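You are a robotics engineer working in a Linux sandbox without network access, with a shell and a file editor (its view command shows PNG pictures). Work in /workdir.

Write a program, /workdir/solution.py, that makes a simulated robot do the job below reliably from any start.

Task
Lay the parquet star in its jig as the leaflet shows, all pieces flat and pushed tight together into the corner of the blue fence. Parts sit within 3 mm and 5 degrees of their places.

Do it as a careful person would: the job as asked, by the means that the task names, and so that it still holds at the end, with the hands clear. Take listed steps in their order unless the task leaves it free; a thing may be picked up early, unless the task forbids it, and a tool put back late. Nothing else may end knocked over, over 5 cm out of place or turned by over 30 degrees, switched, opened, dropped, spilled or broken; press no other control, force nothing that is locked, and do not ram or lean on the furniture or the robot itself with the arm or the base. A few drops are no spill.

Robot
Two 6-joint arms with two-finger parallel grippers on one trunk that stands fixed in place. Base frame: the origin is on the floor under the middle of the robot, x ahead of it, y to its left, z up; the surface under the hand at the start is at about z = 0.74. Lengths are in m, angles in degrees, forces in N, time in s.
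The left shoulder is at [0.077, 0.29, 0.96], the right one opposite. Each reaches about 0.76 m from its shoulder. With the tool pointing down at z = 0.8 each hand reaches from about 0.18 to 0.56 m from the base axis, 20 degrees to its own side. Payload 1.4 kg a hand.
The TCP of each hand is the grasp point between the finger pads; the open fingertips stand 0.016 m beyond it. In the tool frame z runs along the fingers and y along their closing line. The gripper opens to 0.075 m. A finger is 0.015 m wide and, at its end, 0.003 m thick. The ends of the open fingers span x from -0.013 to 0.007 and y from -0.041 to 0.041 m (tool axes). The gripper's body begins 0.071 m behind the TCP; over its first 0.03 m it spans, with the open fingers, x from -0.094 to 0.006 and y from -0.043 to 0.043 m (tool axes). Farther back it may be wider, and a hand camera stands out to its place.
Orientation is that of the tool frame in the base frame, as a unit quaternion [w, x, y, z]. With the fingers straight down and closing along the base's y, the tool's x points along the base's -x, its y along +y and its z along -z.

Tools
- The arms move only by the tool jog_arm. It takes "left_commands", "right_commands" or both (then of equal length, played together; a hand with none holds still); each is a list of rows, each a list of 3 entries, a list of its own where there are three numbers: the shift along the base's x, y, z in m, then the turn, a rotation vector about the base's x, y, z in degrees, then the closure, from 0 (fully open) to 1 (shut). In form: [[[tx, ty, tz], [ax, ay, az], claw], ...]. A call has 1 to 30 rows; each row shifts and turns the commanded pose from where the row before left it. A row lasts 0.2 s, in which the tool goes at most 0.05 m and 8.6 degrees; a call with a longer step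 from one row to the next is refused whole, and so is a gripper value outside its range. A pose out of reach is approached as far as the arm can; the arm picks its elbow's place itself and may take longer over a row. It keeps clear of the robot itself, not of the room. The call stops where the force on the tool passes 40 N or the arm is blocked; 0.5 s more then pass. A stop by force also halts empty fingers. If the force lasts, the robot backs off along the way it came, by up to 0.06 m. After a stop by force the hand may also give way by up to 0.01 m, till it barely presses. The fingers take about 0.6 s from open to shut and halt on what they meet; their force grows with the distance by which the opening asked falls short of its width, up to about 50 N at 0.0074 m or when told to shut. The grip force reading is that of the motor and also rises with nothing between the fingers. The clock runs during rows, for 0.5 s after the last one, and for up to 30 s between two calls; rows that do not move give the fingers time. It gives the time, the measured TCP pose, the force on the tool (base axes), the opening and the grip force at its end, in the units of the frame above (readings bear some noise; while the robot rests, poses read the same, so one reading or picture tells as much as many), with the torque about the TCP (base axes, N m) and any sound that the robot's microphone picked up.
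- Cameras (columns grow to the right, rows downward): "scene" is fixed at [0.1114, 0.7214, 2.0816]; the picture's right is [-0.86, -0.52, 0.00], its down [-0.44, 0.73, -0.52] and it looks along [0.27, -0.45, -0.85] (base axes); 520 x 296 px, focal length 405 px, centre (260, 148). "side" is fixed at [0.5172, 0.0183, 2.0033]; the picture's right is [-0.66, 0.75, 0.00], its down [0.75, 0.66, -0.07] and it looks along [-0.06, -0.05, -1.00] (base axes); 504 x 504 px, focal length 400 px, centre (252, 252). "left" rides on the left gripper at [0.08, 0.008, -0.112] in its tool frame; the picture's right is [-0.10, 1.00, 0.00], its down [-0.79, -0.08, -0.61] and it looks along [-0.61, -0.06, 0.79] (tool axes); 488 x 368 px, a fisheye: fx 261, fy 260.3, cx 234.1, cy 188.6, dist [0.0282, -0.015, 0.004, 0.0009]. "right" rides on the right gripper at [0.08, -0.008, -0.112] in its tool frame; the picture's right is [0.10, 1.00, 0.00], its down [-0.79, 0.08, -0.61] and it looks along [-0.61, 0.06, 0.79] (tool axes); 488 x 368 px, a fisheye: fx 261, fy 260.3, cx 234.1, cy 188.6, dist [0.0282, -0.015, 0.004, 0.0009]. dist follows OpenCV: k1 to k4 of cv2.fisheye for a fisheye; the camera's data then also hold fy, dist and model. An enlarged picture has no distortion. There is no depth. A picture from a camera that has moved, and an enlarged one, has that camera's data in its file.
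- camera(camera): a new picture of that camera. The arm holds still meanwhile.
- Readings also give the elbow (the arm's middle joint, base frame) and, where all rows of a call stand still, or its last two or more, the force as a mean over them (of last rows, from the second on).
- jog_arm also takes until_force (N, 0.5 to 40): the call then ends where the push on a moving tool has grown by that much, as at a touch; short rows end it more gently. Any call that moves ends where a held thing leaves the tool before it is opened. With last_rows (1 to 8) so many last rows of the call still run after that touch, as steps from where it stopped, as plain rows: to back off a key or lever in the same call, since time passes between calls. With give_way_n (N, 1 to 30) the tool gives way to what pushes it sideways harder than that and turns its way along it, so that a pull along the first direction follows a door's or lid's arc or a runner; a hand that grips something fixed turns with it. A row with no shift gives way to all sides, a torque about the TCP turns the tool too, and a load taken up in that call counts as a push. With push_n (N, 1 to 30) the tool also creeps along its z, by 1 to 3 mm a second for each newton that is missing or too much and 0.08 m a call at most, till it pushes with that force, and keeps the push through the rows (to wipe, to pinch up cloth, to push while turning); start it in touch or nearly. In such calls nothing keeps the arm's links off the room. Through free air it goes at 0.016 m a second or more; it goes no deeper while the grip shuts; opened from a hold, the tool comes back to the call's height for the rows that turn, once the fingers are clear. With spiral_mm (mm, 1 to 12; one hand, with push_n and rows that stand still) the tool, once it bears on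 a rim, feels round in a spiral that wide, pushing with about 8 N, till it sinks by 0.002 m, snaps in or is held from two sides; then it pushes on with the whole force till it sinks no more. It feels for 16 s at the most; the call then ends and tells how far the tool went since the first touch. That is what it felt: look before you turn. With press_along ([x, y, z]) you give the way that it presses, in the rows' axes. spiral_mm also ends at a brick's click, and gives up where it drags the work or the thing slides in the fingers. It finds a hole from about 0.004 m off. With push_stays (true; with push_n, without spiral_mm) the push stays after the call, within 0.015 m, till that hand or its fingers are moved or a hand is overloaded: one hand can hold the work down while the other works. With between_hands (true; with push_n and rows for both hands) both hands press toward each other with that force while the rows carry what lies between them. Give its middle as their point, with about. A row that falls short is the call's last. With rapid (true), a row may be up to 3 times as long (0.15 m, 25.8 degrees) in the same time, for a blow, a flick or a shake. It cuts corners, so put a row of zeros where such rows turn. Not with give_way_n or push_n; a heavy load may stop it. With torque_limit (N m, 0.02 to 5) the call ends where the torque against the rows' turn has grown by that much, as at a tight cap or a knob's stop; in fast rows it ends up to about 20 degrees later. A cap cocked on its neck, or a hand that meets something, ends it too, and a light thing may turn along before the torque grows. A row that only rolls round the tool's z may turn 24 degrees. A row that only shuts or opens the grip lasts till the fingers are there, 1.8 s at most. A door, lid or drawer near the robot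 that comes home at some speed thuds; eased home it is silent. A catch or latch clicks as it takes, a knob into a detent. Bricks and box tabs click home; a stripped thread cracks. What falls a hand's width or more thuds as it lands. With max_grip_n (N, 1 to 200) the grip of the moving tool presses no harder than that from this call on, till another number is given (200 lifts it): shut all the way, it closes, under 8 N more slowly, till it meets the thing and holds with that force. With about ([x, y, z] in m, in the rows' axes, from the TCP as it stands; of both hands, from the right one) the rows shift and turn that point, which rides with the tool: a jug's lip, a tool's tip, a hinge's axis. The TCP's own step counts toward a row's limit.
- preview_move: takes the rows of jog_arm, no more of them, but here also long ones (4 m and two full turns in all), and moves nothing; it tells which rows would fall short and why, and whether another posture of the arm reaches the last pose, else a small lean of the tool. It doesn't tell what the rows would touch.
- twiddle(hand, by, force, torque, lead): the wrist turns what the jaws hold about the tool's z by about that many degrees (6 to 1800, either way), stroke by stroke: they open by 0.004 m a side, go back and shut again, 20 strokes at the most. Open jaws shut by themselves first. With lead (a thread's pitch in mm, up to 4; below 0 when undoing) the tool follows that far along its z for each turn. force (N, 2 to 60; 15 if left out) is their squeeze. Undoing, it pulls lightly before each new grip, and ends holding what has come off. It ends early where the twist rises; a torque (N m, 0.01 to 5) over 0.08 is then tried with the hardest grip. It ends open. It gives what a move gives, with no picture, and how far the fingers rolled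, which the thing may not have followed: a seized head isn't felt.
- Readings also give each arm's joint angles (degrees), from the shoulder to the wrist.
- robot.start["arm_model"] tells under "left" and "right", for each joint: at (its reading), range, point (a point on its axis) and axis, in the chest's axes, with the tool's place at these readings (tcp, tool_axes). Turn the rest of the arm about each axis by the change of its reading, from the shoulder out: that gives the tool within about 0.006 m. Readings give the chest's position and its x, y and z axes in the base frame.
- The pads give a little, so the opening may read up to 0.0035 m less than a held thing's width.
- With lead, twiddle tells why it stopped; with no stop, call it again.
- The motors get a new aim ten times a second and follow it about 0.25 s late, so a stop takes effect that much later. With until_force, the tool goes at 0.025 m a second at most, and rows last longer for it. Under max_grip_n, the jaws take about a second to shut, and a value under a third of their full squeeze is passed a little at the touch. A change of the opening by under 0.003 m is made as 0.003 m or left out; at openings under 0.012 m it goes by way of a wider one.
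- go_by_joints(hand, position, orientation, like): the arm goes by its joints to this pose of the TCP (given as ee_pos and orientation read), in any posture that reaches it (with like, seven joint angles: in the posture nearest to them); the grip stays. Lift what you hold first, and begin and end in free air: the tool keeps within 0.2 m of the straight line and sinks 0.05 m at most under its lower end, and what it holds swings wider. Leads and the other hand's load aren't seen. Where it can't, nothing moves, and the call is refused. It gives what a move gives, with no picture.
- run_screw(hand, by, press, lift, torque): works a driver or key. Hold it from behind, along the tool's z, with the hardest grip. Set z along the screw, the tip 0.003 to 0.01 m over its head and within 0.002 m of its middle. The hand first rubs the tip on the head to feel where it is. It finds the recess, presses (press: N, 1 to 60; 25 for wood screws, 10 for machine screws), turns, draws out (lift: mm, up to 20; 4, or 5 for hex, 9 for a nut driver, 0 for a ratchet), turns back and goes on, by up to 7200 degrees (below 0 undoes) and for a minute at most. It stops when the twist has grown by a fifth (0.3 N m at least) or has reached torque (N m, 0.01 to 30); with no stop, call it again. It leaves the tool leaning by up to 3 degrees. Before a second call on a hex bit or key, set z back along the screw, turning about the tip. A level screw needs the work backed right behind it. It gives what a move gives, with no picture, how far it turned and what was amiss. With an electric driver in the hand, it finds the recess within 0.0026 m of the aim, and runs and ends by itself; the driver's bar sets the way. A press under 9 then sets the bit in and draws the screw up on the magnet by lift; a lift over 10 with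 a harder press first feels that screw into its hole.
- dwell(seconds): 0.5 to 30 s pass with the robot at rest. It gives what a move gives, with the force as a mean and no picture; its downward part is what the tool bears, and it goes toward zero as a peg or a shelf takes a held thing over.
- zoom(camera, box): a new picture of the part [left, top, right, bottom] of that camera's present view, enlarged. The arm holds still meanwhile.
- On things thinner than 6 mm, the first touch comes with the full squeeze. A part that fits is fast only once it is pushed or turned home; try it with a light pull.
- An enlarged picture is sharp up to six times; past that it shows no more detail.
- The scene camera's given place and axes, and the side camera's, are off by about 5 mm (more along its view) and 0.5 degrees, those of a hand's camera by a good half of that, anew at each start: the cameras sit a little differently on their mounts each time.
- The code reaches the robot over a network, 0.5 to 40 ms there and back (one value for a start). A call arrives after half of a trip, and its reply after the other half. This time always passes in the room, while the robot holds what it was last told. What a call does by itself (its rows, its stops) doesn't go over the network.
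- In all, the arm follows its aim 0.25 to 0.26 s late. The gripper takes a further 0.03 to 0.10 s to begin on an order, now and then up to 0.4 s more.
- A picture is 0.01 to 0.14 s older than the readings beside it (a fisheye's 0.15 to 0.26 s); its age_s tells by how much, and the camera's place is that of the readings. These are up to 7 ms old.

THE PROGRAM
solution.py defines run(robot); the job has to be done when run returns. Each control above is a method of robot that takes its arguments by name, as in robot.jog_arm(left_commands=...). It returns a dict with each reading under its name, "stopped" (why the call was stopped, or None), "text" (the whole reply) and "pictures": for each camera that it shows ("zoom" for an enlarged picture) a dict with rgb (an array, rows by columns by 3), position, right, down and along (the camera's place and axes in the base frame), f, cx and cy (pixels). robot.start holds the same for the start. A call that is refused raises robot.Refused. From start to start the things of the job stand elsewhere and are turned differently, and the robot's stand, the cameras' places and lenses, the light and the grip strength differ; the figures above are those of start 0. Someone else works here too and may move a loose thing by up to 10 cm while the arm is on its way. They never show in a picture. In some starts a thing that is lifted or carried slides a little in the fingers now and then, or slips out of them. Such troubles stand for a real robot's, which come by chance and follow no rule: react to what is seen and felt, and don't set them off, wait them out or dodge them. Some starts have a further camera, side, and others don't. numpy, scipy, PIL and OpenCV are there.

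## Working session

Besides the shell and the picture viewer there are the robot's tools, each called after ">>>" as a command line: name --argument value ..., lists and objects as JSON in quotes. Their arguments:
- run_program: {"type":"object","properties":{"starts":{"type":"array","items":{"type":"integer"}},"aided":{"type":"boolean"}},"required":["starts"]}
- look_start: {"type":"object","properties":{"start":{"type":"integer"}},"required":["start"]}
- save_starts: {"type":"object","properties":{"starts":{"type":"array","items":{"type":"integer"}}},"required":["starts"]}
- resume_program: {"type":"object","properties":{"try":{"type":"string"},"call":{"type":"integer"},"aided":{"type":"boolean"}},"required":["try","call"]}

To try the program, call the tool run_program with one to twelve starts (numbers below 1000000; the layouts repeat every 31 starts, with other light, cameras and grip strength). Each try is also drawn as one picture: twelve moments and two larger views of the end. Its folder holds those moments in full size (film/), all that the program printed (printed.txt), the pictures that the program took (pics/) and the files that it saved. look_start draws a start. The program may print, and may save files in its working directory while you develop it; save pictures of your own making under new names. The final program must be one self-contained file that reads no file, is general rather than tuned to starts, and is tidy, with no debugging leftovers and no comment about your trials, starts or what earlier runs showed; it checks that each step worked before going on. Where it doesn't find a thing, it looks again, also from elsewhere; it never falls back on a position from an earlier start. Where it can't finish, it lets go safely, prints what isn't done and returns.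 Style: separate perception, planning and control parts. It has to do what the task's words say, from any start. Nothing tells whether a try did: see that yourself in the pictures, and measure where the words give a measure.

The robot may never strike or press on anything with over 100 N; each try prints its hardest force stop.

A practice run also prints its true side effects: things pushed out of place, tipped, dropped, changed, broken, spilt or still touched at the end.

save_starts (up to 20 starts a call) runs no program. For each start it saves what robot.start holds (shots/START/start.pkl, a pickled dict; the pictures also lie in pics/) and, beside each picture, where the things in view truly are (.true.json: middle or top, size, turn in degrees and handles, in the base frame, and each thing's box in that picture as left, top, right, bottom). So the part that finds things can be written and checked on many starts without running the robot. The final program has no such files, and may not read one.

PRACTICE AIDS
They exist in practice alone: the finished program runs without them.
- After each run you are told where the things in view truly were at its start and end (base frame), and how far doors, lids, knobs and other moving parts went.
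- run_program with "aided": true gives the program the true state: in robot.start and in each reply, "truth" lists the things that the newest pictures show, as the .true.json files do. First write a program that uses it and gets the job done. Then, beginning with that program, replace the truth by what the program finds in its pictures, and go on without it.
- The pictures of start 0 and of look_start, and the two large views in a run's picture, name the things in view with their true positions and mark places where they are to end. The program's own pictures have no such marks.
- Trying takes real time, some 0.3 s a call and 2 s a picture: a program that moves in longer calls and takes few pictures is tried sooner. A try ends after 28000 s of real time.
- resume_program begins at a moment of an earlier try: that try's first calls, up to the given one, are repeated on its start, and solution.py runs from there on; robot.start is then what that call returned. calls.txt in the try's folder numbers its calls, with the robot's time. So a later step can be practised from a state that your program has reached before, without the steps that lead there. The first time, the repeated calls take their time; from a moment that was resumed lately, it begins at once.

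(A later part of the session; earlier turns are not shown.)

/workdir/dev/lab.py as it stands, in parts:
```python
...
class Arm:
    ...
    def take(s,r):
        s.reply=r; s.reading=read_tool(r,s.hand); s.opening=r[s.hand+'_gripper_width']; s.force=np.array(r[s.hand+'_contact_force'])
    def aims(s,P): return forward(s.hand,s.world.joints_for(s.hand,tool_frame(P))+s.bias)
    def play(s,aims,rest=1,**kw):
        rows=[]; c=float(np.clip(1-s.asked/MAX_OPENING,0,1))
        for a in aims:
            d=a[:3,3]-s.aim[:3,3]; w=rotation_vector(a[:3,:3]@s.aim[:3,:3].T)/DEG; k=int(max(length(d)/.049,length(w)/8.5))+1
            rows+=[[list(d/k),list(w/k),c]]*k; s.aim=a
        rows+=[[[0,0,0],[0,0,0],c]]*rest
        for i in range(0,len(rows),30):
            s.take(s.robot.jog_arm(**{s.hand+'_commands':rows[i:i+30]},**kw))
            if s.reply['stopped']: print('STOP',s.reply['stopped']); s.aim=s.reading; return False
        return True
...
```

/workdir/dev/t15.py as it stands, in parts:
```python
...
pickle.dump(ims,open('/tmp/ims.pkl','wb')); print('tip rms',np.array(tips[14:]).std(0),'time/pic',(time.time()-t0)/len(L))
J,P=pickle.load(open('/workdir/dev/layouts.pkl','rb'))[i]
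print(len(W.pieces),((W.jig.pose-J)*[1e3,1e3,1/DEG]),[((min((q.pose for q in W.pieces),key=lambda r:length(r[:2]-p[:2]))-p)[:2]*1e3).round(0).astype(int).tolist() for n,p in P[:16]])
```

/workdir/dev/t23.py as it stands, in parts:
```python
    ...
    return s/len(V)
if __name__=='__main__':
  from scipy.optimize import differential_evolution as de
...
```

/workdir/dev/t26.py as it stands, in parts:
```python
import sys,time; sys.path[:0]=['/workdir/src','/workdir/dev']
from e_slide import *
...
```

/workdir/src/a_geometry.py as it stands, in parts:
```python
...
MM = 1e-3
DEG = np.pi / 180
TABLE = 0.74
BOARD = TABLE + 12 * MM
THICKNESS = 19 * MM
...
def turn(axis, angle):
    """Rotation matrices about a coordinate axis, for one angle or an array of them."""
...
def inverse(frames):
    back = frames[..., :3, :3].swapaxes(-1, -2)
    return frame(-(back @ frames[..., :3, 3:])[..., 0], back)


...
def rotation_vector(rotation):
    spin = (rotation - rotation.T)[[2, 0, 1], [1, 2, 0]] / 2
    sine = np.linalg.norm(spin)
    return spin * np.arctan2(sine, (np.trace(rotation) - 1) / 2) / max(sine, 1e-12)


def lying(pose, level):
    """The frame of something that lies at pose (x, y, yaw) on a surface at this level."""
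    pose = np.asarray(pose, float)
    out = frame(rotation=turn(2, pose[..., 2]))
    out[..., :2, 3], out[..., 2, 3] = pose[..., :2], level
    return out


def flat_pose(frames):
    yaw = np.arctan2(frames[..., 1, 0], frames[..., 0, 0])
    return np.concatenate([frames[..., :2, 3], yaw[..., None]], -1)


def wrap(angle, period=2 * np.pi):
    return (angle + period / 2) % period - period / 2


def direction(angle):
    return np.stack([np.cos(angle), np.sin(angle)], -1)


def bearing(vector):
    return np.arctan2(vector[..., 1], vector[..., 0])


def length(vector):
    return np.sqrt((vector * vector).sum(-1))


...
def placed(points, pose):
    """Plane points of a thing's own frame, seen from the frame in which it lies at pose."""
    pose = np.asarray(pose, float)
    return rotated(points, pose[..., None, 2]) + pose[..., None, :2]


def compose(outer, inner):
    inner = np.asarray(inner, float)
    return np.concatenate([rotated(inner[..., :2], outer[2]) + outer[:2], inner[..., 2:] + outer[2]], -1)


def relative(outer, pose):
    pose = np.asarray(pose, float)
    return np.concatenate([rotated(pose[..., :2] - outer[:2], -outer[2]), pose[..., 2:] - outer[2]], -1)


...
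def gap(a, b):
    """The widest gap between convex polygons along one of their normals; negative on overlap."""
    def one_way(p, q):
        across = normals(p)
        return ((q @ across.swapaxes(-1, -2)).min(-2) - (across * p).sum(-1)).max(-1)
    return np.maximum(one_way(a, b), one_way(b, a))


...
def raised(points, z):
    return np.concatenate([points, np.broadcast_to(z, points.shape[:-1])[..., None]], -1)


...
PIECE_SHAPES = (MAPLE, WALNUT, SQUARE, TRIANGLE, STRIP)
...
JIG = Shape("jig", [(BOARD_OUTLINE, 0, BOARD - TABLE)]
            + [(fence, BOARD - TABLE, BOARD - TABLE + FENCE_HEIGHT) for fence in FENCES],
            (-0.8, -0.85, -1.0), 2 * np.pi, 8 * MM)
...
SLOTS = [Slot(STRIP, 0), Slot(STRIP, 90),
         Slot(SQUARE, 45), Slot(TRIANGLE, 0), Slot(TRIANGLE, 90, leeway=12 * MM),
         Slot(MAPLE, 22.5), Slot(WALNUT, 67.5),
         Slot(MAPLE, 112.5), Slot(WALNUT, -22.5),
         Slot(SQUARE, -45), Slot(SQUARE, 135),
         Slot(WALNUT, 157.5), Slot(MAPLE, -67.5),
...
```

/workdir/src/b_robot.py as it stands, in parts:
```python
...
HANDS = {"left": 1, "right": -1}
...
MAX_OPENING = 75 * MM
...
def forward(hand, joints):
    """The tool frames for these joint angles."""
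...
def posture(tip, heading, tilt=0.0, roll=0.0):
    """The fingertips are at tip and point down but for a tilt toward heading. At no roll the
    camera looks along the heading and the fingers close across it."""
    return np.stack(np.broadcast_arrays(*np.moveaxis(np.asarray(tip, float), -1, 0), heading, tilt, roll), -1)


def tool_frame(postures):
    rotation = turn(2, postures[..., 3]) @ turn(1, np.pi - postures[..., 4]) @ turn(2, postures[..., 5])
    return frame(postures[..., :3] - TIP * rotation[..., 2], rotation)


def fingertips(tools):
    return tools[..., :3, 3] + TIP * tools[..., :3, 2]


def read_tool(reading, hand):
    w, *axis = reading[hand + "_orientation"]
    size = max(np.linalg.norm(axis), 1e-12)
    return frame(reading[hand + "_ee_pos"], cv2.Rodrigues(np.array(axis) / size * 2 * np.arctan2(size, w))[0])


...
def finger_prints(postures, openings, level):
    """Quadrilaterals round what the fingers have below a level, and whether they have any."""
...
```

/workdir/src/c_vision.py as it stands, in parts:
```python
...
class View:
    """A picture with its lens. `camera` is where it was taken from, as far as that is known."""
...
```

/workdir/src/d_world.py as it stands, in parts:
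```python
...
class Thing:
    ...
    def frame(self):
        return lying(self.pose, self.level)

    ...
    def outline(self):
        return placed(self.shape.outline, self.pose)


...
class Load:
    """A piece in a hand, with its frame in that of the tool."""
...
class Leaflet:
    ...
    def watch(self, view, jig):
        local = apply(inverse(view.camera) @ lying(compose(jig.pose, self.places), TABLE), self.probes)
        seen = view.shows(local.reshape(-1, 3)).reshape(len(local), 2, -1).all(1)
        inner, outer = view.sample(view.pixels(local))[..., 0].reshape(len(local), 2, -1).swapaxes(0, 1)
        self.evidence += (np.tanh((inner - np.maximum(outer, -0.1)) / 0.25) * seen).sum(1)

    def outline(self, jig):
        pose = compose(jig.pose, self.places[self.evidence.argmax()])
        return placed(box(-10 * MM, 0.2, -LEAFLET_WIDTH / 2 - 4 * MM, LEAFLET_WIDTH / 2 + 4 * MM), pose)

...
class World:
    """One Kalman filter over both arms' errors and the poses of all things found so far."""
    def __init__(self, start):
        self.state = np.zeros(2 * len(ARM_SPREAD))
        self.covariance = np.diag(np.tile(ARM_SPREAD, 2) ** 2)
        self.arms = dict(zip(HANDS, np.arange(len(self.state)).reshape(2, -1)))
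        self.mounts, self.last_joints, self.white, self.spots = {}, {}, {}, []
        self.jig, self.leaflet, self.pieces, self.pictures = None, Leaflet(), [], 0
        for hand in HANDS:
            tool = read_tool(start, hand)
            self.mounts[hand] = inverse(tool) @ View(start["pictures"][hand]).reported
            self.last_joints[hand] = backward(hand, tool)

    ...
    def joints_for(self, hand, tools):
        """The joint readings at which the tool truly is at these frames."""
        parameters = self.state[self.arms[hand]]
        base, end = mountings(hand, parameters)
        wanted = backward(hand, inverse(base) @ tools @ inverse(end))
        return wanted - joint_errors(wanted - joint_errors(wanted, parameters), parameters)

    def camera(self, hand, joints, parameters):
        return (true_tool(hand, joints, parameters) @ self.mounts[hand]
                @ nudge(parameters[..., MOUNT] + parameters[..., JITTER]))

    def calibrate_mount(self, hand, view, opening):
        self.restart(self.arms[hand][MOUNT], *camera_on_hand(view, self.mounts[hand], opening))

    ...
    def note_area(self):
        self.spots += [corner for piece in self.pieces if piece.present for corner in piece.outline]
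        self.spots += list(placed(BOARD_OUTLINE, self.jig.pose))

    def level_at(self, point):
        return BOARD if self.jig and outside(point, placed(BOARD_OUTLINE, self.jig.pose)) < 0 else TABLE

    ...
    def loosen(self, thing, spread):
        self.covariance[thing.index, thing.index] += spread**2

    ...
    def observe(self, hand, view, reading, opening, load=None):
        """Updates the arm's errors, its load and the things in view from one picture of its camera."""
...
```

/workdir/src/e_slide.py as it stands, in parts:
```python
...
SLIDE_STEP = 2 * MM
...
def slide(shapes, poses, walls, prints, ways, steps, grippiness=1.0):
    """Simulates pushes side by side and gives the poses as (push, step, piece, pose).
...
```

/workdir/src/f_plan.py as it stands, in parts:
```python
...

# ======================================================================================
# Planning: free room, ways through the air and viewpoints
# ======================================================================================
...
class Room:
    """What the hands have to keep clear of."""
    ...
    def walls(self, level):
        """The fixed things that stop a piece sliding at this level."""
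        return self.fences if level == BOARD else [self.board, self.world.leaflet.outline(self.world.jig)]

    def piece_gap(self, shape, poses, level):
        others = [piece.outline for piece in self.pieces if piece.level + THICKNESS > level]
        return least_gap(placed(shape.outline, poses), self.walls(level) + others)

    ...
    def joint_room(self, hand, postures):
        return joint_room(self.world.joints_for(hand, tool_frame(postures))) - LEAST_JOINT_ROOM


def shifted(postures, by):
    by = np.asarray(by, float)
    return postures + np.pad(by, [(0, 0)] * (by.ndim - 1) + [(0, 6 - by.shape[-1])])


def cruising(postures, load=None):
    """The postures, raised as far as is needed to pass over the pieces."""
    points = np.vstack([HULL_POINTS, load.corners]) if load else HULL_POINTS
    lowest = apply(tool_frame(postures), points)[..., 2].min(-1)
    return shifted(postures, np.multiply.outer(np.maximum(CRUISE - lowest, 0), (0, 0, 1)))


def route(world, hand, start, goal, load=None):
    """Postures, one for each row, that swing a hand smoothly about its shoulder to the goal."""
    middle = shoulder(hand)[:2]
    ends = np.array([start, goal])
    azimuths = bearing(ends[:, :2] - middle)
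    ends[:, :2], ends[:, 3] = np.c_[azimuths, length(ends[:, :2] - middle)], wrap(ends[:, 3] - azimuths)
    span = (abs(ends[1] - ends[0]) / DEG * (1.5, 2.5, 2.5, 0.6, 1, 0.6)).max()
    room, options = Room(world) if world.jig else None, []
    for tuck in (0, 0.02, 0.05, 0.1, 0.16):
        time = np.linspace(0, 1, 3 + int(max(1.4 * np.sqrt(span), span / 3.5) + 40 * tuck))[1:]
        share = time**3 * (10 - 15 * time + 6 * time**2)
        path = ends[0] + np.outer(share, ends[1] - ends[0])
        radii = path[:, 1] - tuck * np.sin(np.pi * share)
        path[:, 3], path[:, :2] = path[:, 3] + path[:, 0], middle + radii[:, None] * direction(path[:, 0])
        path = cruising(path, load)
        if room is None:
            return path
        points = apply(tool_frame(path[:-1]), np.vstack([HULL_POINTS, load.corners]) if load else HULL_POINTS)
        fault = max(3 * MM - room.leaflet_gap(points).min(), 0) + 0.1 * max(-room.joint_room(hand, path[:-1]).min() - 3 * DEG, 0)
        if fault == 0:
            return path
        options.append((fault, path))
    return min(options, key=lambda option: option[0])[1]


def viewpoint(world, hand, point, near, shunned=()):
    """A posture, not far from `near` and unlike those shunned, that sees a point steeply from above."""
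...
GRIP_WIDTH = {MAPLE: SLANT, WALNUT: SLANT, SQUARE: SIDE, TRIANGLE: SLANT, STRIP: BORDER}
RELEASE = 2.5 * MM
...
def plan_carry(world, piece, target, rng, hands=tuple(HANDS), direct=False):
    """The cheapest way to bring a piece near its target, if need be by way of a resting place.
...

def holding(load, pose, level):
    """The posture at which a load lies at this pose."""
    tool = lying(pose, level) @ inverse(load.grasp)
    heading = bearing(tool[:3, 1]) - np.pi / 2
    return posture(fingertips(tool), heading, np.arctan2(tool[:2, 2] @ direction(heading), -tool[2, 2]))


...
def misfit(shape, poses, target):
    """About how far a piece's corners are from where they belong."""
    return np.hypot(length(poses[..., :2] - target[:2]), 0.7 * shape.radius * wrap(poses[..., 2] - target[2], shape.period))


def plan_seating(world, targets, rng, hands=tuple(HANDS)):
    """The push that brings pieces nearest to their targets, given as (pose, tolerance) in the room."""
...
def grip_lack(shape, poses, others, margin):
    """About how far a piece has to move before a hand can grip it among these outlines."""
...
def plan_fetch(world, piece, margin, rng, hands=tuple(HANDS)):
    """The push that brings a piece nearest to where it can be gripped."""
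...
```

```bash
cd /workdir; cat > src/g_control.py <<'E'
from f_plan import *

# ======================================================================================
# Control: moving an arm, gripping, putting down and pushing
# ======================================================================================

ROWS_PER_CALL = 30
BLOCKED = 6 * MM


class Arm:
    """Moves one arm so that its tool truly follows postures, as far as the world knows its errors."""

    def __init__(self, robot, world, hand):
        self.robot, self.world, self.hand = robot, world, hand
        self.take(robot.start)
        self.aim, self.asked, self.load = self.reading, self.opening, None
        self.posture = self.present_posture()

    def take(self, reply):
        self.reading, self.opening = read_tool(reply, self.hand), reply[self.hand + "_gripper_width"]

    @property
    def tool(self):
        return self.world.tool(self.hand, self.reading)

    @property
    def lag(self):
        """How far the fingertips are from where they were sent."""
        return fingertips(self.tool) - self.posture[:3]

    def present_posture(self):
        return upright_posture(self.tool)

    def play(self, postures, rest=1):
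        """Sends the tool through postures, a row each, and tells whether it got to the end."""
        closure, rows = float(np.clip(1 - self.asked / MAX_OPENING, 0, 1)), []
        if len(postures):
            self.posture = postures[-1]
            for aim in forward(self.hand, self.world.joints_for(self.hand, tool_frame(postures))):
                shift, spin = aim[:3, 3] - self.aim[:3, 3], rotation_vector(aim[:3, :3] @ self.aim[:3, :3].T) / DEG
                parts = 1 + int(max(length(shift) / 0.049, length(spin) / 8.5))
                rows += [[(shift / parts).tolist(), (spin / parts).tolist(), closure]] * parts
                self.aim = aim
        rows += [[[0, 0, 0], [0, 0, 0], closure]] * rest
        for first in range(0, len(rows), ROWS_PER_CALL):
            reply = self.robot.jog_arm(**{self.hand + "_commands": rows[first:first + ROWS_PER_CALL]})
            self.take(reply)
            if reply["stopped"]:
                self.aim, self.posture = self.reading, self.present_posture()
                return False
        return True

    def straight(self, goal, stride=9 * MM, rest=1):
        return self.play(line(self.posture, goal, stride), rest)

    def travel(self, goal, opening=None):
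        """Rises clear of the pieces and goes to a posture in free air."""
        top = cruising(self.posture, self.load)
        rise = line(self.posture, top, 12 * MM) if top[2] > self.posture[2] + MM else np.zeros((0, 6))
        if opening is not None and abs(opening - self.asked) > MM:
            if len(rise) and not self.play(rise, 0):
                return False
            rise, self.asked = rise[:0], opening
        return self.play(np.vstack([rise, route(self.world, self.hand, top, goal, self.load)]), 2)

    def lower(self, goal):
        """Comes down to a posture and tells whether nothing was in the way."""
        return self.straight(goal) and self.lag[2] < BLOCKED

    def set_opening(self, opening):
        self.asked = opening
        self.play([])

    def look(self, calibrate=False):
        view = View(self.robot.camera(camera=self.hand)["pictures"][self.hand])
        if calibrate:
            self.world.calibrate_mount(self.hand, view, self.opening)
        self.world.observe(self.hand, view, self.reading, self.opening, self.load)
        return view

    def holds(self, shape):
        return -5 * MM < self.opening - GRIP_WIDTH[shape] < 2.5 * MM

    def pick(self, plan):
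        """Grips a piece; if that fails, the fingers are open again."""
        if not (self.travel(cruising(plan.posture), plan.opening) and self.lower(plan.posture)):
            return False
        planned = tool_frame(plan.posture)
        slip = (inverse(self.tool) @ planned)[:3, 3] * (1, 0, 1)
        self.set_opening(0)
        if not self.holds(plan.piece.shape):
            self.set_opening(plan.opening)
            return False
        self.load = Load(plan.piece, frame(slip) @ inverse(planned) @ plan.piece.frame)
        plan.piece.present, plan.piece.in_hand = False, True
        return True

    def put_down(self, goal):
        """Lowers the load to a pose in the jig's frame, and tells whether it got there."""
        def there():
            pose = compose(self.world.jig.pose, goal)
            return holding(self.load, pose, self.world.level_at(pose[:2]))

        for _ in range(2):
            if not (self.travel(cruising(there(), self.load)) and self.holds(self.load.piece.shape)):
                return False
            self.look()
            if length(there()[:2] - self.posture[:2]) > 1.5 * MM:
                self.straight(cruising(there(), self.load))
            if self.lower(shifted(there(), (0, 0, -MM))):
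                return True
        return False

    def let_go(self, spread):
        """Opens the fingers a little and notes that the load lies under them."""
        load, self.load = self.load, None
        self.world.put(load.piece, flat_pose(self.tool @ load.grasp), spread)
        self.set_opening(GRIP_WIDTH[load.piece.shape] + 2 * RELEASE)

    def push(self, plan):
        """Makes a push and draws back from the piece; tells whether the fingers got down to it."""
        if not (self.travel(cruising(plan.posture), plan.opening) and self.lower(plan.posture)):
            return False
        way = plan.stroke / max(length(plan.stroke), MM)
        if self.straight(shifted(plan.posture, plan.stroke), 6 * MM):
            back = min(4 * MM - min(self.lag[:2] @ way, 0), length(plan.stroke))
            self.straight(shifted(self.posture, -back * way), rest=0)
        return True
E
cat > src/h_job.py <<'E'
from g_control import *

# ======================================================================================
# The job
# ======================================================================================

# Views of the table for the left hand, mirrored for the right: x, y, z, heading, tilt.
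SURVEY = [(0.45, 0.17, 0.93, -20, 10), (0.52, 0.15, 0.91, -35, 18), (0.60, 0.34, 0.93, 0, 28), (0.50, 0.36, 0.93, 0, 10),
          (0.38, 0.18, 0.93, -10, 0), (0.38, 0.45, 0.93, 5, 0), (0.26, 0.36, 0.95, 0, 0)]
WIDER_SURVEY = [(0.26, 0.14, 0.93, -25, 0), (0.26, 0.56, 0.93, 25, 0), (0.42, 0.60, 0.92, 30, 5), (0.54, 0.54, 0.92, 20, 22),
                (0.63, 0.40, 0.88, -5, 35), (0.60, 0.20, 0.90, -20, 32), (0.50, 0.30, 0.90, -50, 15), (0.36, 0.02, 0.92, -30, 5)]
PARKED = (0.26, 0.42, 0.95, 0, 0)
SEATED = 1.3 * MM
ACCEPTABLE = 2.4 * MM
STEPS_PER_SLOT = 30


def sided(hand, view):
    x, y, z, heading, tilt = view
    return posture((x, y * HANDS[hand], z), heading * HANDS[hand] * DEG, tilt * DEG)


class Unfinished(Exception):
    """The job cannot be brought to its end."""


class Job:
    def __init__(self, robot):
        self.world = World(robot.start)
        self.arms = {hand: Arm(robot, self.world, hand) for hand in HANDS}
        self.arm = self.arms["right"]
        self.rng = np.random.default_rng(0)
        self.laid = {}
        self.setbacks = {}

    def use(self, hand):
        """Makes this the working arm, with the other out of its way."""
        if hand != self.arm.hand:
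            self.park(self.arm)
            self.arm = self.arms[hand]
        return self.arm

    def park(self, arm):
        goal = sided(arm.hand, PARKED)
        if length(goal[:3] - arm.posture[:3]) > 0.1:
            arm.travel(goal)

    # ---- looking

    def all_found(self):
        return self.world.jig and sum(piece.present for piece in self.world.pieces) >= len(SLOTS)

    def survey(self):
        for hand in HANDS:
            arm = self.use(hand)
            for index, view in enumerate(SURVEY):
                arm.travel(sided(hand, view), MAX_OPENING)
                picture = arm.look(calibrate=index == 0)
                if self.world.jig and index < 4:
                    self.world.leaflet.watch(picture, self.world.jig)
        self.search_table(WIDER_SURVEY)
        if not self.world.jig:
            raise Unfinished("the jig was not found")
        self.world.note_area()

    def search_table(self, views):
        """Looks from more places, each time a little differently, till every piece is found."""
        for hand in sorted(HANDS, key=lambda hand: hand != self.arm.hand):
            for view in views:
                if self.all_found():
                    return
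                self.use(hand).travel(sided(hand, view + self.rng.uniform(-1, 1, 5) * (0.015, 0.03, 0.01, 12, 2)))
                self.arm.look()

    def inspect(self, hand, piece, near=None, tries=3):
        """Looks at where a piece should be, from elsewhere if need be; tells whether it was seen."""
        arm, tried = self.use(hand), []
        for _ in range(tries):
            point = raised(piece.pose[:2], piece.level + THICKNESS)
            tried.append(viewpoint(self.world, hand, point, arm.posture if near is None else near, tried))
            arm.travel(tried[-1])
            arm.look()
            if piece.seen_at == self.world.pictures:
                return True
            self.world.loosen(piece, UNSURE / 2)
        piece.present = False
        return False

    def just_seen(self, hand, piece):
        """Whether this hand's last picture, taken close by, showed the piece."""
        return (hand == self.arm.hand and piece.seen_at == self.world.pictures
                and length(self.arm.posture[:2] - piece.pose[:2]) < 0.12)

    def checked(self, planner):
        """A plan that is made, or made anew, after a close look with the hand that is to act."""
        plan = planner(tuple(HANDS), None)
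        if plan is None or self.just_seen(plan.hand, plan.piece):
            return plan, plan is None
        if not self.inspect(plan.hand, plan.piece, plan.posture):
            return None, False
        return planner((plan.hand,), plan.piece), False

    # ---- acting

    def carry(self, plan):
        """Carries a piece and tells whether it was put down where planned."""
        arm, piece = self.use(plan.hand), plan.piece
        if not arm.pick(plan):
            self.world.loosen(piece, UNSURE / 2)
            self.inspect(plan.hand, piece)
            return False
        done = arm.put_down(plan.goal)
        if not done and arm.holds(piece.shape):
            arm.travel(cruising(plan.posture, arm.load))
            arm.lower(plan.posture)
        arm.let_go(UNSURE / 4 if done else 2 * UNSURE)
        return self.inspect(plan.hand, piece) and done

    def push(self, plan):
        pushed = self.use(plan.hand).push(plan)
        for piece, pose in plan.outcome.items():
            way = misfit(piece.shape, pose, piece.pose)
            if pushed:
                self.world.state[piece.index] = pose
            slack = (1.5 * MM if piece is plan.piece else 0.3 * MM) + 0.25 * way
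            self.world.loosen(piece, slack * np.array([1, 1, 1.5 / piece.shape.radius]))
        self.inspect(plan.hand, plan.piece)

    # ---- the pattern

    def target(self, slot):
        """A slot's pose in the jig's frame for now."""
        if slot.leeway:
            later = SLOTS[SLOTS.index(slot) + 2]
            if later not in self.laid or self.error(later) > 3 * MM:
                return slot.pose - (slot.leeway, 0, 0)
        return slot.pose

    def error(self, slot):
        return misfit(slot.shape, relative(self.world.jig.pose, self.laid[slot].pose), self.target(slot))

    def tolerance(self, slot):
        return 1.0 if self.target(slot) is slot.pose else 3.0

    def loose_pieces(self):
        return [piece for piece in self.world.pieces if piece.present and piece not in self.laid.values()]

    def setback(self, what):
        self.setbacks[what] = self.setbacks.get(what, 0) + 1
        return self.setbacks[what]

    def fetch(self, pieces):
        """Pushes one of these pieces toward where it can be gripped."""
        def lack(piece):
            others = [other.outline for other in self.world.pieces if other.present and other is not piece]
            return grip_lack(piece.shape, piece.pose, np.array(others), 0) + 10 * MM * self.setbacks.get(piece, 0)

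        piece = min(pieces, key=lack)
        margin = min(10 + 4 * self.setback(piece), 30) * MM
        plan, _ = self.checked(lambda hands, _: plan_fetch(self.world, piece, margin, self.rng, hands) if piece.present else None)
        if plan:
            self.push(plan)

    def move(self, pieces, target):
        """Takes one step toward having one of these pieces at target, or off the board with none.

        Gives the piece once it has been put down there.
        """
        def planner(hands, chosen):
            plans = [plan_carry(self.world, piece, target, self.rng, hands) for piece in ([chosen] if chosen else pieces)]
            return min(filter(None, plans), key=lambda plan: plan.cost + self.setbacks.get(plan.piece, 0) / 2, default=None)

        plan, hopeless = self.checked(planner)
        if hopeless:
            self.fetch(pieces)
        elif plan and self.carry(plan):
            return plan.piece if plan.final else None
        elif plan:
            self.setback(plan.piece)
        return None

    def fill(self, slot):
        """Takes one step toward having a piece at this slot."""
        loose = self.loose_pieces()
        kin = [piece for piece in loose if piece.shape is slot.shape]
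        place = compose(self.world.jig.pose, slot.pose)
        in_the_way = [piece for piece in loose if piece.level == BOARD
                      and gap(piece.outline, placed(slot.shape.outline, place)) < 45 * MM]
        if not kin:
            self.search_table(SURVEY + WIDER_SURVEY)
        elif any(piece not in kin for piece in in_the_way) or len(in_the_way) > 1:
            self.move(in_the_way, None)
        elif in_the_way and misfit(slot.shape, in_the_way[0].pose, place) < 25 * MM and self.setback((slot, "taken")) < 3:
            self.laid[slot] = in_the_way[0]
        elif piece := self.move(in_the_way or kin, self.target(slot)):
            self.laid[slot] = piece

    def tighten(self):
        """Takes one step toward having the laid pieces in their places; tells whether any was left."""
        def planner(hands, _):
            targets = {piece: (compose(self.world.jig.pose, self.target(slot)), 0.6 * MM * self.tolerance(slot) ** 1.5)
                       for slot, piece in self.laid.items() if piece.present}
            plan = plan_seating(self.world, targets, self.rng, hands)
            return plan if plan and plan.gain > 0.3 else None

        worst = max(self.laid, key=lambda slot: self.error(slot) / self.tolerance(slot))
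        error = self.error(worst) / self.tolerance(worst)
        if error < SEATED:
            return False
        plan, hopeless = self.checked(planner)
        if plan:
            self.push(plan)
        elif hopeless and error < ACCEPTABLE:
            return False
        elif hopeless and self.setback(worst) % 3 == 0:
            self.move([self.laid.pop(worst)], self.target(worst))
        return True

    def check_laid(self):
        """Looks for laid pieces that have gone missing, and forgets those that have left the board."""
        for slot, piece in list(self.laid.items()):
            if not (piece.present or self.inspect(self.arm.hand, piece)) or piece.level != BOARD:
                del self.laid[slot]

    def complete(self, slots):
        """Works till these slots are filled and tight."""
        for _ in range(STEPS_PER_SLOT):
            self.check_laid()
            empty = [slot for slot in slots if slot not in self.laid]
            if empty:
                self.fill(empty[0])
            elif not self.tighten():
                return
        raise Unfinished(f"piece {len(slots)} of {len(SLOTS)} ({slots[-1].shape.name}) could not be laid")

    def do(self):
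        self.survey()
        for count in range(1, len(SLOTS) + 1):
            self.complete(SLOTS[:count])


def run(robot):
    job = Job(robot)
    try:
        job.do()
        print("The parquet star is laid.")
    except Unfinished as reason:
        print(f"Not done: {reason}.")
    job.park(job.arm)
E
python - <<'E'
s=open('/workdir/src/f_plan.py').read()
old=s[s.index('def holding('):s.index('# ======================================================================================\n# Planning: pushes')]
s=s.replace(old,'''def holding(load, pose, level):
    """The posture at which a load lies at this pose."""
    return upright_posture(lying(pose, level) @ inverse(load.grasp)) * (1, 1, 1, 1, 1, 0)


''')
s=s.replace('''def route(world''','''def line(start, goal, stride):
    """Postures, one for each row, that lead straight to the goal with a gentle start and end."""
    change = np.r_[goal[:3] - start[:3], wrap(goal[3:] - start[3:])]
    time = np.linspace(0, 1, 3 + int(max(length(change[:3]) / stride, abs(change[3:]).max() / (3 * DEG))))[1:]
    return start + np.outer(time**2 * (3 - 2 * time), change)


def route(world''')
open('/workdir/src/f_plan.py','w').write(s)
s=open('/workdir/src/b_robot.py').read()
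s=s.replace('''def fingertips(tools):''','''def upright_posture(tool):
    """A tool frame's posture, with no roll wherever the fingers close nearly level."""
    pointing = tool[:3, 2]
    heading = bearing(tool[:3, 1]) - np.pi / 2 if abs(tool[2, 1]) < 0.15 else bearing(pointing)
    tilt = np.arctan2(pointing[:2] @ direction(heading), -pointing[2])
    rest = (turn(2, heading) @ turn(1, np.pi - tilt)).T @ tool[:3, :3]
    return posture(fingertips(tool), heading, tilt, bearing(rest[:, 0]))


def fingertips(tools):''')
open('/workdir/src/b_robot.py','w').write(s)
E
cat > dev/trace.py <<'E'
# development tracing: wraps the program's methods, writes log.txt
import sys,time,pickle,copyreg,traceback,functools,os
import h_job as H
from h_job import *
import h_job,g_control,f_plan
np.set_printoptions(suppress=True,linewidth=200,precision=1)
SH={s.name:s for s in PIECE_SHAPES+(JIG,)}
def _shape(n): return SH[n]
copyreg.pickle(Shape,lambda s:(_shape,(s.name,)))
def _slot(i): return SLOTS[i]
copyreg.pickle(Slot,lambda s:(_slot,(SLOTS.index(s),)))
NAMES='A B S1 T1 T2 D1 D2 D4 D3 S2 S3 D6 D5 D8 D7 S4 T3 T4 C D'.split()
LOG=[None]; T0=[time.time()]; COUNT={}
def log(*a):
    print('%4d'%(time.time()-T0[0]),*a,file=LOG[0],flush=True)
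def nm(p): return {'m':'m','w':'w','o':'s','c':'t','a':'r','j':'J'}[p.shape.name[0]]+(str(p.world.pieces.index(p)) if p.shape is not JIG else '')
def ps(p): return '(%.0f,%.0f,%.0f)'%(p[0]*1e3,p[1]*1e3,wrap(p[2])/DEG)
def pp(P): return '(%.0f,%.0f,%.0f h%.0f t%.0f r%.0f)'%(*(P[:3]*1e3),wrap(P[3])/DEG,P[4]/DEG,P[5]/DEG)
def errs(job,all=False):
    out=[]
    for s,p in job.laid.items():
        e=relative(job.world.jig.pose,p.pose)-job.target(s)
        if all or job.error(s)>1.0*MM: out.append('%s(%.1f,%.1f,%.1f)'%(NAMES[SLOTS.index(s)],e[0]*1e3,e[1]*1e3,wrap(e[2],s.shape.period)/DEG))
    return ' '.join(out)
def wrapm(cls,name,before=None,after=None):
    f=getattr(cls,name)
    @functools.wraps(f)
    def g(self,*a,**k):
        c=before(self,*a,**k) if before else None; r=f(self,*a,**k)
        if after: after(self,r,c,*a,**k)
        return r
    setattr(cls,name,g)
def count(k): COUNT[k]=COUNT.get(k,0)+1
wrapm(Job,'complete',lambda j,s:log('=====',NAMES[len(s)-1]))
wrapm(Job,'carry',lambda j,p:(count('carry'),log('CARRY',p.hand,nm(p.piece),ps(p.piece.pose),pp(p.posture),'open %.0f'%(p.opening*1e3),'->',ps(p.goal),'final' if p.final else 'STAGE','cost %.1f'%p.cost)),
      lambda j,r,c,p:log('   carried',r,'off',((relative(j.world.jig.pose,p.piece.pose)-p.goal)[:2]*1e3),'%.1f'%(wrap(relative(j.world.jig.pose,p.piece.pose)[2]-p.goal[2],p.piece.shape.period)/DEG)))
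wrapm(Job,'push',lambda j,p:(count('push'),log('PUSH',p.hand,nm(p.piece),ps(p.piece.pose),pp(p.posture),'open %.0f'%(p.opening*1e3),'by',(p.stroke*1e3).round(),'gain %.1f'%p.gain,'expect',ps(p.outcome[p.piece]))),
      lambda j,r,c,p:log('   pushed',ps(p.piece.pose),'miss',(p.piece.pose-p.outcome[p.piece])[:2]*1e3,'%.1f'%(wrap((p.piece.pose-p.outcome[p.piece])[2],p.piece.shape.period)/DEG),'|',errs(j)))
wrapm(Job,'fetch',lambda j,p:(count('fetch'),log('fetch',[nm(q) for q in p])))
wrapm(Job,'search_table',lambda j,p:None if j.all_found() else (count('search'),log('SEARCH, have',sum(p.present for p in j.world.pieces))))
def main(robot,Job_=Job,upto=None,logfile='log.txt'):
    LOG[0]=open(logfile,'w'); T0[0]=time.time(); COUNT.clear(); job=Job_(robot); c0=time.process_time(); res='DONE'
    if upto: del SLOTS[upto:]
    try: job.do()
    except Unfinished as e: res='UNFINISHED '+str(e)
    except Exception: res='CRASH '+traceback.format_exc()[-700:]
    log(res,COUNT,'cpu %.0f'%(time.process_time()-c0)); log(errs(job,True))
    try: job.park(job.arm)
    except Exception: pass
    return job,res+' %s cpu %.0f max err %.1f'%(COUNT,time.process_time()-c0,max([job.error(s) for s in job.laid]+[0])*1e3)
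E
cat > dev/mock.py <<'E'
# planning-only test: perfect perception, pushes by the slide simulation with errors
import sys; sys.path[:0]=['/workdir/src','/workdir/dev']
from trace import *
LAY=pickle.load(open('/workdir/dev/layouts.pkl','rb'))
class MArm:
    def __init__(s,world,hand,rng): s.world,s.hand,s.rng=world,hand,rng; s.posture=sided(hand,PARKED); s.load=None
    def travel(s,goal,opening=None):
        P=route(s.world,s.hand,cruising(s.posture,s.load),goal,s.load); r=Room(s.world).joint_room(s.hand,P).min()/DEG
        if r<-4: log('   route short',round(r,1),pp(s.posture),pp(goal))
        s.posture=goal; return True
    def look(s):
        s.world.pictures+=1; count('look')
        for p in s.world.pieces:
            if p.present: p.seen_at=s.world.pictures
    def pick(s,plan):
        s.travel(cruising(plan.posture)); s.load=Load(plan.piece,inverse(tool_frame(plan.posture))@plan.piece.frame); plan.piece.present=False; return True
    def put_down(s,goal):
        s.pose=compose(s.world.jig.pose,goal); s.travel(cruising(holding(s.load,s.pose,s.world.level_at(s.pose[:2])),s.load)); return True
    def let_go(s,spread): s.world.put(s.load.piece,s.pose+s.rng.normal(0,1,3)*(.0008,.0008,.01),spread); s.load=None
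    def push(s,plan):
        s.travel(cruising(plan.posture)); P=list(plan.outcome); lv=P[0].level
        pr,_=finger_prints(plan.posture[None],np.array([plan.opening]),lv+THICKNESS); n=int(round(length(plan.stroke)/SLIDE_STEP))
        if n:
          H=slide([p.shape for p in P],np.array([p.pose for p in P]),Room(s.world).walls(lv),pr+s.rng.normal(0,.001,2),plan.stroke[None]/length(plan.stroke),n,np.exp(s.rng.normal(0,.3)))
          s.real=dict(zip(P,H[0,-1]))
        else: s.real={}
        s.posture=shifted(plan.posture,plan.stroke); s.before={p:p.pose for p in P}; return True
class MJob(Job):
    def __init__(s,i):
        st=pickle.load(open('/workdir/shots/0/start.pkl','rb')); W=s.world=World(st); s.rng=np.random.default_rng(i); s.laid={}; s.setbacks={}
        s.arms={h:MArm(W,h,s.rng) for h in HANDS}; s.arm=s.arms['right']; J,P=LAY[i]; W.put(W.add(JIG),J)
        W.leaflet.evidence=-length((W.leaflet.places-(.105,-.13,0)))
        for n,p in P:
            sh=SH[[k for k in SH if k.split()[0]==n.split()[0]][0]]
            if sum(q.shape is sh for q in W.pieces)<4 and Room(W).piece_gap(sh,np.array(p)[None],TABLE)[0]>-.003: W.put(W.add(sh),np.array(p))
        for sh in PIECE_SHAPES:
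            while sum(q.shape is sh for q in W.pieces)<4:
                p=np.r_[s.rng.uniform(.58,.7),s.rng.choice([-1,1])*s.rng.uniform(.25,.5),np.pi/2+s.rng.normal(0,.15)]
                if Room(W).piece_gap(sh,p[None],TABLE)[0]>.012 and W.level_at(p[:2])==TABLE: W.put(W.add(sh),p)
    def survey(s): s.world.note_area()
    def inspect(s,hand,piece,near=None,tries=3):
        for p,pose in getattr(s.arm,'real',{}).items(): s.world.state[p.index]=pose
        s.arm.real={}
        return Job.inspect(s,hand,piece,near,tries)
def picture(job,k=700):
    im=np.full((int(.8*k),int(1.5*k),3),200,np.uint8); f=lambda P:np.int32(np.c_[(.75-P[:,1])*k,(.92-P[:,0])*k]*16)
    R=Room(job.world)
    for P,c in [(R.board,(190,160,100)),(R.fences[0],(30,60,160)),(R.fences[1],(30,60,160)),(job.world.leaflet.outline(job.world.jig),(255,255,255))]: cv2.fillPoly(im,[f(P)],c,cv2.LINE_AA,4)
    for p in R.pieces:
        cv2.fillPoly(im,[f(p.outline)],{'m':(240,220,170),'w':(80,50,40),'o':(210,140,60),'c':(170,60,40),'a':(120,110,110)}[p.shape.name[0]],cv2.LINE_AA,4)
        cv2.putText(im,nm(p),tuple(f(p.pose[None])[0]//16-(8,-3)),0,.35,(0,0,255),1)
    return im
if __name__=='__main__':
    os.makedirs('/tmp/mock',exist_ok=True)
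    for i in map(int,sys.argv[1:]):
        job,res=main(i,MJob,logfile='/tmp/mock/%d.txt'%i); print(i,res,flush=True); cv2.imwrite('/tmp/mock/%d.png'%i,picture(job)[...,::-1])
E
mv dev/trace.py dev/tracing.py; sed -i 's/from trace import/from tracing import/' dev/mock.py; timeout 550 python dev/mock.py 0; cut -c1-170 /tmp/mock/0.txt | head -70
```

```text
0 UNFINISHED piece 17 of 20 (cherry triangle) could not be laid {'look': 98, 'carry': 17, 'push': 43, 'fetch': 19} cpu 160 max err 5.0
   0 ===== A
   0 CARRY left r10 (551,271,-90) (551,275,749 h90 t45 r0) open 46 -> (-38,-130,90) final cost 3.8
   0    route short -4.7 (551,275,790 h90 t45 r0) (554,-63,795 h-90 t45 r0)
   0    carried True off [ 0.  -1.9] -0.1
   0 PUSH right r10 (554,-60,90) (527,-59,761 h21 t35 r0) open 0 by [45. 25.] gain 25.3 expect (578,-50,90)
   0    pushed (578,-50,90) miss [-0. -0.] 0.0 | 
   0 ===== B
   1 CARRY right r13 (562,-430,91) (562,-429,746 h-89 t12 r0) open 46 -> (-145,-26,-180) final cost 2.3
   1    carried True off [-0.4  0.8] 0.1
   1 PUSH left r13 (446,46,-180) (329,36,758 h-134 t9 r0) open 21 by [43. 22.] gain 25.8 expect (470,58,-180)
   1    pushed (470,58,-180) miss [-0.  0.] -0.0 | 
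   1 ===== S1
   2 CARRY left s14 (467,240,-103) (468,240,747 h-13 t24 r0) open 73 -> (-64,-70,-90) final cost 1.5
   2    carried True off [ 0.7 -0.5] -0.0
   3 PUSH right s14 (528,1,-90) (498,-37,761 h90 t40 r0) open 27 by [23. 35.] gain 16.6 expect (537,17,-90)
   3    pushed (537,17,-90) miss [-0.1  0. ] 0.0 | 
   3 ===== T1
   3 CARRY right t12 (474,-388,-25) (478,-382,747 h-25 t24 r0) open 57 -> (-56,-130,90) final cost 1.5
   3    carried True off [0.8 0.2] -0.7
   3 PUSH right t12 (537,-58,89) (501,-67,760 h44 t23 r0) open 36 by [28. 12.] gain 15.5 expect (552,-50,90)
   3    pushed (552,-50,90) miss [-0.  -0.3] -0.0 | 
   3 ===== T2
   4 CARRY left t15 (506,463,-157) (508,457,746 h23 t12 r0) open 57 -> (-133,-53,-180) final cost 1.1
   4    carried True off [ 0.6 -1. ] -1.3
   4 PUSH right t15 (459,18,179) (467,-16,761 h27 t41 r0) open 0 by [-1. 28.] gain 9.9 expect (459,32,-180)
   4    pushed (459,32,-180) miss [-0.  -0.1] 0.0 | 
   4 ===== D1
   5 CARRY right m6 (390,-420,-92) (390,-419,746 h-70 t12 r0) open 56 -> (-93,-108,22) final cost 1.9
   5    carried True off [-0.2  0.6] 0.3
   6 PUSH left m6 (498,-36,23) (433,-76,761 h-50 t39 r0) open 36 by [29.  8.] gain 18.3 expect (518,-30,23)
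   6    pushed (518,-30,23) miss [ 0.3 -0.1] 0.2 | D1(1.1,0.2,0.7)
   6 ===== D2
   6 CARRY left w7 (405,343,-89) (406,341,748 h-66 t35 r0) open 57 -> (-114,-80,-112) final cost 2.9
   6    carried True off [-1.5 -0.5] 0.3
   7 PUSH right w7 (476,-9,-112) (448,-38,759 h69 t17 r0) open 0 by [18. 29.] gain 12.8 expect (490,-2,-113)
   7    pushed (490,-2,-113) miss [ 0.3 -0.1] 0.4 | T2(-11.5,0.7,-0.0) D1(1.1,0.1,0.4)
   8 PUSH left t15 (459,32,-180) (425,20,758 h-74 t8 r0) open 0 by [ 30. -10.] gain 9.2 expect (470,32,-180)
   8    pushed (471,31,180) miss [ 1.1 -0.7] -0.1 | D1(1.1,0.1,0.4) D2(1.0,0.6,-0.1)
   8 ===== D4
   8 CARRY left m0 (348,192,-89) (348,193,746 h-66 t12 r0) open 57 -> (-152,-83,-68) final cost 1.2
   8    carried True off [-1.9  1.3] 0.5
   9 PUSH left m0 (437,-11,-67) (411,-30,761 h-77 t38 r0) open 0 by [17. 29.] gain 13.3 expect (450,-3,-70)
   9    pushed (452,-4,-68) miss [ 2.7 -1.3] 1.7 | D1(1.1,0.1,0.4) D2(1.2,0.6,-0.3) D4(1.3,-1.3,-0.5)
  10 ===== D3
  10 CARRY right w3 (452,-273,-81) (452,-274,746 h77 t12 r0) open 57 -> (-83,-152,157) final cost 1.4
  10    carried True off [ 0.3 -0.2] 0.3
  11 PUSH right w3 (508,-81,158) (487,-114,759 h56 t10 r0) open 0 by [30. 16.] gain 12.8 expect (518,-69,158)
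  11    pushed (518,-69,159) miss [-0.4 -0.6] 0.4 | S1(0.9,0.5,0.1) D1(1.1,0.2,0.6) D2(1.2,0.7,-0.2) D4(1.3,-1.3,-0.5)
  12 ===== S2
  12 CARRY right s11 (571,-252,-137) (570,-253,746 h43 t12 r0) open 73 -> (-67,-196,-90) final cost 1.4
  12    carried True off [-0.  -0.9] 0.6
  13 PUSH right s11 (524,-125,-89) (485,-139,758 h98 t9 r0) open 0 by [33. 23.] gain 13.0 expect (538,-115,-90)
  13    pushed (538,-115,-90) miss [-0.   0.6] 0.1 | A(1.1,0.2,0.0) S1(1.1,0.5,0.4) T1(1.2,0.6,0.3) D1(1.3,0.5,0.4) D2(1.4,0.6,0.2) D4(1.1,-0.1,0.8) D3(1.1,0.7,0.4) S2(1.
  14 PUSH left r13 (470,58,-180) (368,37,760 h-37 t23 r0) open 0 by [ 4. 20.] gain 0.4 expect (470,58,180)
  14    pushed (470,58,-180) miss [0.  0.2] 0.1 | A(1.1,0.2,0.0) S1(1.0,0.4,0.2) T1(1.2,0.6,0.2) D1(1.3,0.5,0.2) D2(1.4,0.5,0.2) D4(1.0,-0.1,0.7) D3(1.1,0.6,0.4) S2(1.4,0
  16 ===== S3
  17 CARRY left s8 (423,159,-91) (422,159,746 h-1 t12 r0) open 73 -> (-199,-64,-180) final cost 1.3
  17    carried True off [0.9 0.5] 0.8
  17 PUSH left s8 (394,8,-179) (361,-29,758 h-16 t-8 r0) open 0 by [22. 28.] gain 12.2 expect (405,17,-180)
  17    pushed (405,17,-180) miss [0.7 0. ] -0.0 | A(1.1,0.2,0.0) S1(1.0,0.4,0.2) T1(1.2,0.6,0.2) D1(1.3,0.5,0.2) D2(1.4,0.5,0.2) D4(1.1,-0.2,0.5) D3(1.1,0.6,0.4) S2(1.4,
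  18 ===== D6
  18 CARRY right w1 (294,-284,-91) (294,-283,746 h-68 t12 r0) open 57 -> (-171,-114,-22) final cost 1.1
  18    carried True off [ 0.2 -1.3] 0.5
  20 PUSH left w1 (421,-44,-22) (420,-77,759 h-28 t15 r0) open 0 by [-15.  33.] gain 11.0 expect (424,-29,-23)
  20    pushed (424,-30,-23) miss [-0.1 -0.5] -0.6 | A(1.1,0.2,0.0) S1(1.0,0.4,0.2) T1(1.2,0.6,0.2) D1(1.3,0.5,0.2) D2(1.4,0.5,0.2) D4(1.2,-0.2,0.4) D3(1.1,0.6,0.4) S2(1.
  21 ===== D5
  21 CARRY right m4 (326,-421,-84) (325,-420,746 h-61 t12 r0) open 57 -> (-114,-177,-68) final cost 1.2
  21    carried True off [-0.4 -1. ] 0.1
  24 PUSH left m4 (478,-106,-67) (451,-121,760 h-15 t28 r0) open 0 by [17. 13.] gain 13.2 expect (489,-97,-67)
  24    pushed (490,-96,-66) miss [0.8 1.1] 1.2 | A(1.1,0.2,0.0) S1(1.0,0.4,0.2) T1(1.2,0.6,0.2) D1(1.3,0.5,0.2) D2(1.4,0.5,0.2) D4(1.2,-0.2,0.4) D3(1.1,0.6,0.4) S2(1.4,0
```

```bash
cd /workdir; cut -c1-150 /tmp/mock/0.txt | sed -n '71,140p' | grep -v carried | cut -d'|' -f1 | head -50; tail -1 /tmp/mock/0.txt
```

```text
  25 ===== D8
  25 CARRY right m2 (300,-109,-67) (299,-108,746 h-45 t12 r0) open 47 -> (-177,-149,23) final cost 1.3
  27 PUSH left m2 (415,-79,23) (370,-114,760 h-92 t20 r0) open 36 by [27. 17.] gain 10.1 expect (424,-70,22)
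  27    pushed (425,-68,21) miss [1.4 1.3] -0.5 
  28 ===== D7
  28 CARRY left w5 (294,362,-44) (295,362,747 h-21 t24 r0) open 57 -> (-152,-192,-112) final cost 2.5
  31 PUSH right w5 (440,-118,-113) (413,-174,758 h135 t-3 r0) open 0 by [15. 48.] gain 20.5 expect (453,-95,-112)
  31    pushed (453,-94,-112) miss [0.2 0.2] 0.1 
  34 PUSH left r13 (470,58,-180) (354,52,759 h-59 t14 r0) open 0 by [18. -3.] gain 0.4 expect (470,58,180)
  34    pushed (470,58,-180) miss [0.  0.2] 0.1 
  39 PUSH right r13 (470,58,-180) (352,56,762 h64 t44 r0) open 0 by [ 9. 22.] gain 0.7 expect (470,58,180)
  39    pushed (470,58,180) miss [0.  0.2] 0.1 
  40 PUSH right r13 (470,58,180) (348,56,761 h42 t30 r0) open 0 by [24.  5.] gain 0.5 expect (470,58,180)
  40    pushed (470,58,180) miss [0.  0.2] 0.1 
  44 fetch ['w5']
  55 PUSH right w5 (453,-95,-112) (471,-124,760 h23 t20 r0) open 0 by [-14.  -1.] gain 0.3 expect (452,-94,-115)
  55    pushed (451,-95,-117) miss [-0.7 -0.2] -1.5 
  56 PUSH right w5 (451,-95,-117) (418,-113,760 h24 t22 r0) open 0 by [  7. -12.] gain 0.9 expect (452,-95,-114)
  56    pushed (453,-96,-111) miss [ 0.6 -1. ] 2.7 
  57 ===== S4
  57 CARRY left s17 (656,260,91) (659,260,748 h1 t35 r0) open 73 -> (-193,-199,90) final cost 1.6
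  60 PUSH right s17 (401,-127,90) (395,-165,758 h0 t-2 r0) open 0 by [ 6. 19.] gain 9.5 expect (404,-116,90)
  60    pushed (405,-115,90) miss [0.4 1.1] 0.3 
  61 ===== T3
  62 CARRY left t9 (480,318,0) (484,324,749 h0 t45 r0) open 57 -> (-121,-239,0) final cost 3.7
  67 PUSH right t9 (471,-168,-1) (468,-190,759 h-91 t-12 r0) open 44 by [ 0. 44.] gain 35.7 expect (471,-130,-1)
  67    pushed (471,-127,-1) miss [0.1 3.3] -0.1 
  68 PUSH right m2 (424,-67,22) (389,-57,758 h17 t9 r0) open 0 by [ 2. -8.] gain 0.4 expect (424,-68,23)
  68    pushed (424,-69,23) miss [ 0.2 -1.5] 0.6 
  72 fetch ['t9']
  76 PUSH right t9 (471,-127,-1) (458,-151,758 h-39 t1 r0) open 0 by [2. 8.] gain 0.0 expect (472,-126,-2)
  76    pushed (471,-124,-2) miss [-0.2  1.6] -0.1 
  80 fetch ['t9']
  84 PUSH right s17 (405,-116,90) (424,-157,759 h-85 t-13 r0) open 0 by [-0.  0.] gain -0.0 expect (405,-116,90)
  84    pushed (405,-116,90) miss [0. 0.] 0.0 
  91 fetch ['t9']
  99 PUSH right t9 (471,-124,-2) (451,-144,759 h-6 t-11 r0) open 0 by [-0.  0.] gain -0.0 expect (471,-124,-2)
  99    pushed (471,-124,-2) miss [0. 0.] 0.0 
  99 fetch ['t9']
 104 PUSH right t9 (471,-124,-2) (482,-148,759 h1 t10 r0) open 0 by [-0.  0.] gain -0.0 expect (471,-124,-2)
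 104    pushed (471,-124,-2) miss [0. 0.] 0.0 
 104 fetch ['t9']
 108 PUSH right t9 (471,-124,-2) (456,-149,758 h-16 t-8 r0) open 0 by [-0.  0.] gain -0.0 expect (471,-124,-2)
 108    pushed (471,-124,-2) miss [0. 0.] 0.0 
 108 fetch ['t9']
 112 PUSH right s17 (405,-116,90) (446,-151,758 h-2 t-6 r0) open 0 by [-0.  0.] gain -0.0 expect (405,-116,90)
 112    pushed (405,-116,90) miss [0. 0.] 0.0 
 112 fetch ['t9']
 116 PUSH right t9 (471,-124,-2) (462,-149,759 h20 t12 r0) open 0 by [-0.  0.] gain -0.0 expect (471,-124,-2)
 116    pushed (471,-124,-2) miss [0. 0.] 0.0 
 161 A(1.1,0.2,0.0) B(-0.3,0.9,-0.1) S1(1.0,0.6,-0.4) T1(1.4,0.9,-0.1) T2(0.6,0.3,-0.2) D1(1.1,1.7,-3.3) D2(1.1,1.0,-0.7) D4(0.6,1.0,0.0) D3(3.0,2.9,-2.0) S2(1.8,0.7,-2.0) S3(0.7,0.9,0.1) D6(-0.7,1.5,-0.5) D5(3.1,3.7,-1.9) D8(-0.3,0.2,0.9) D7(1.7,2.0,-1.9) S4(0.1,-0.6,0.4)
```

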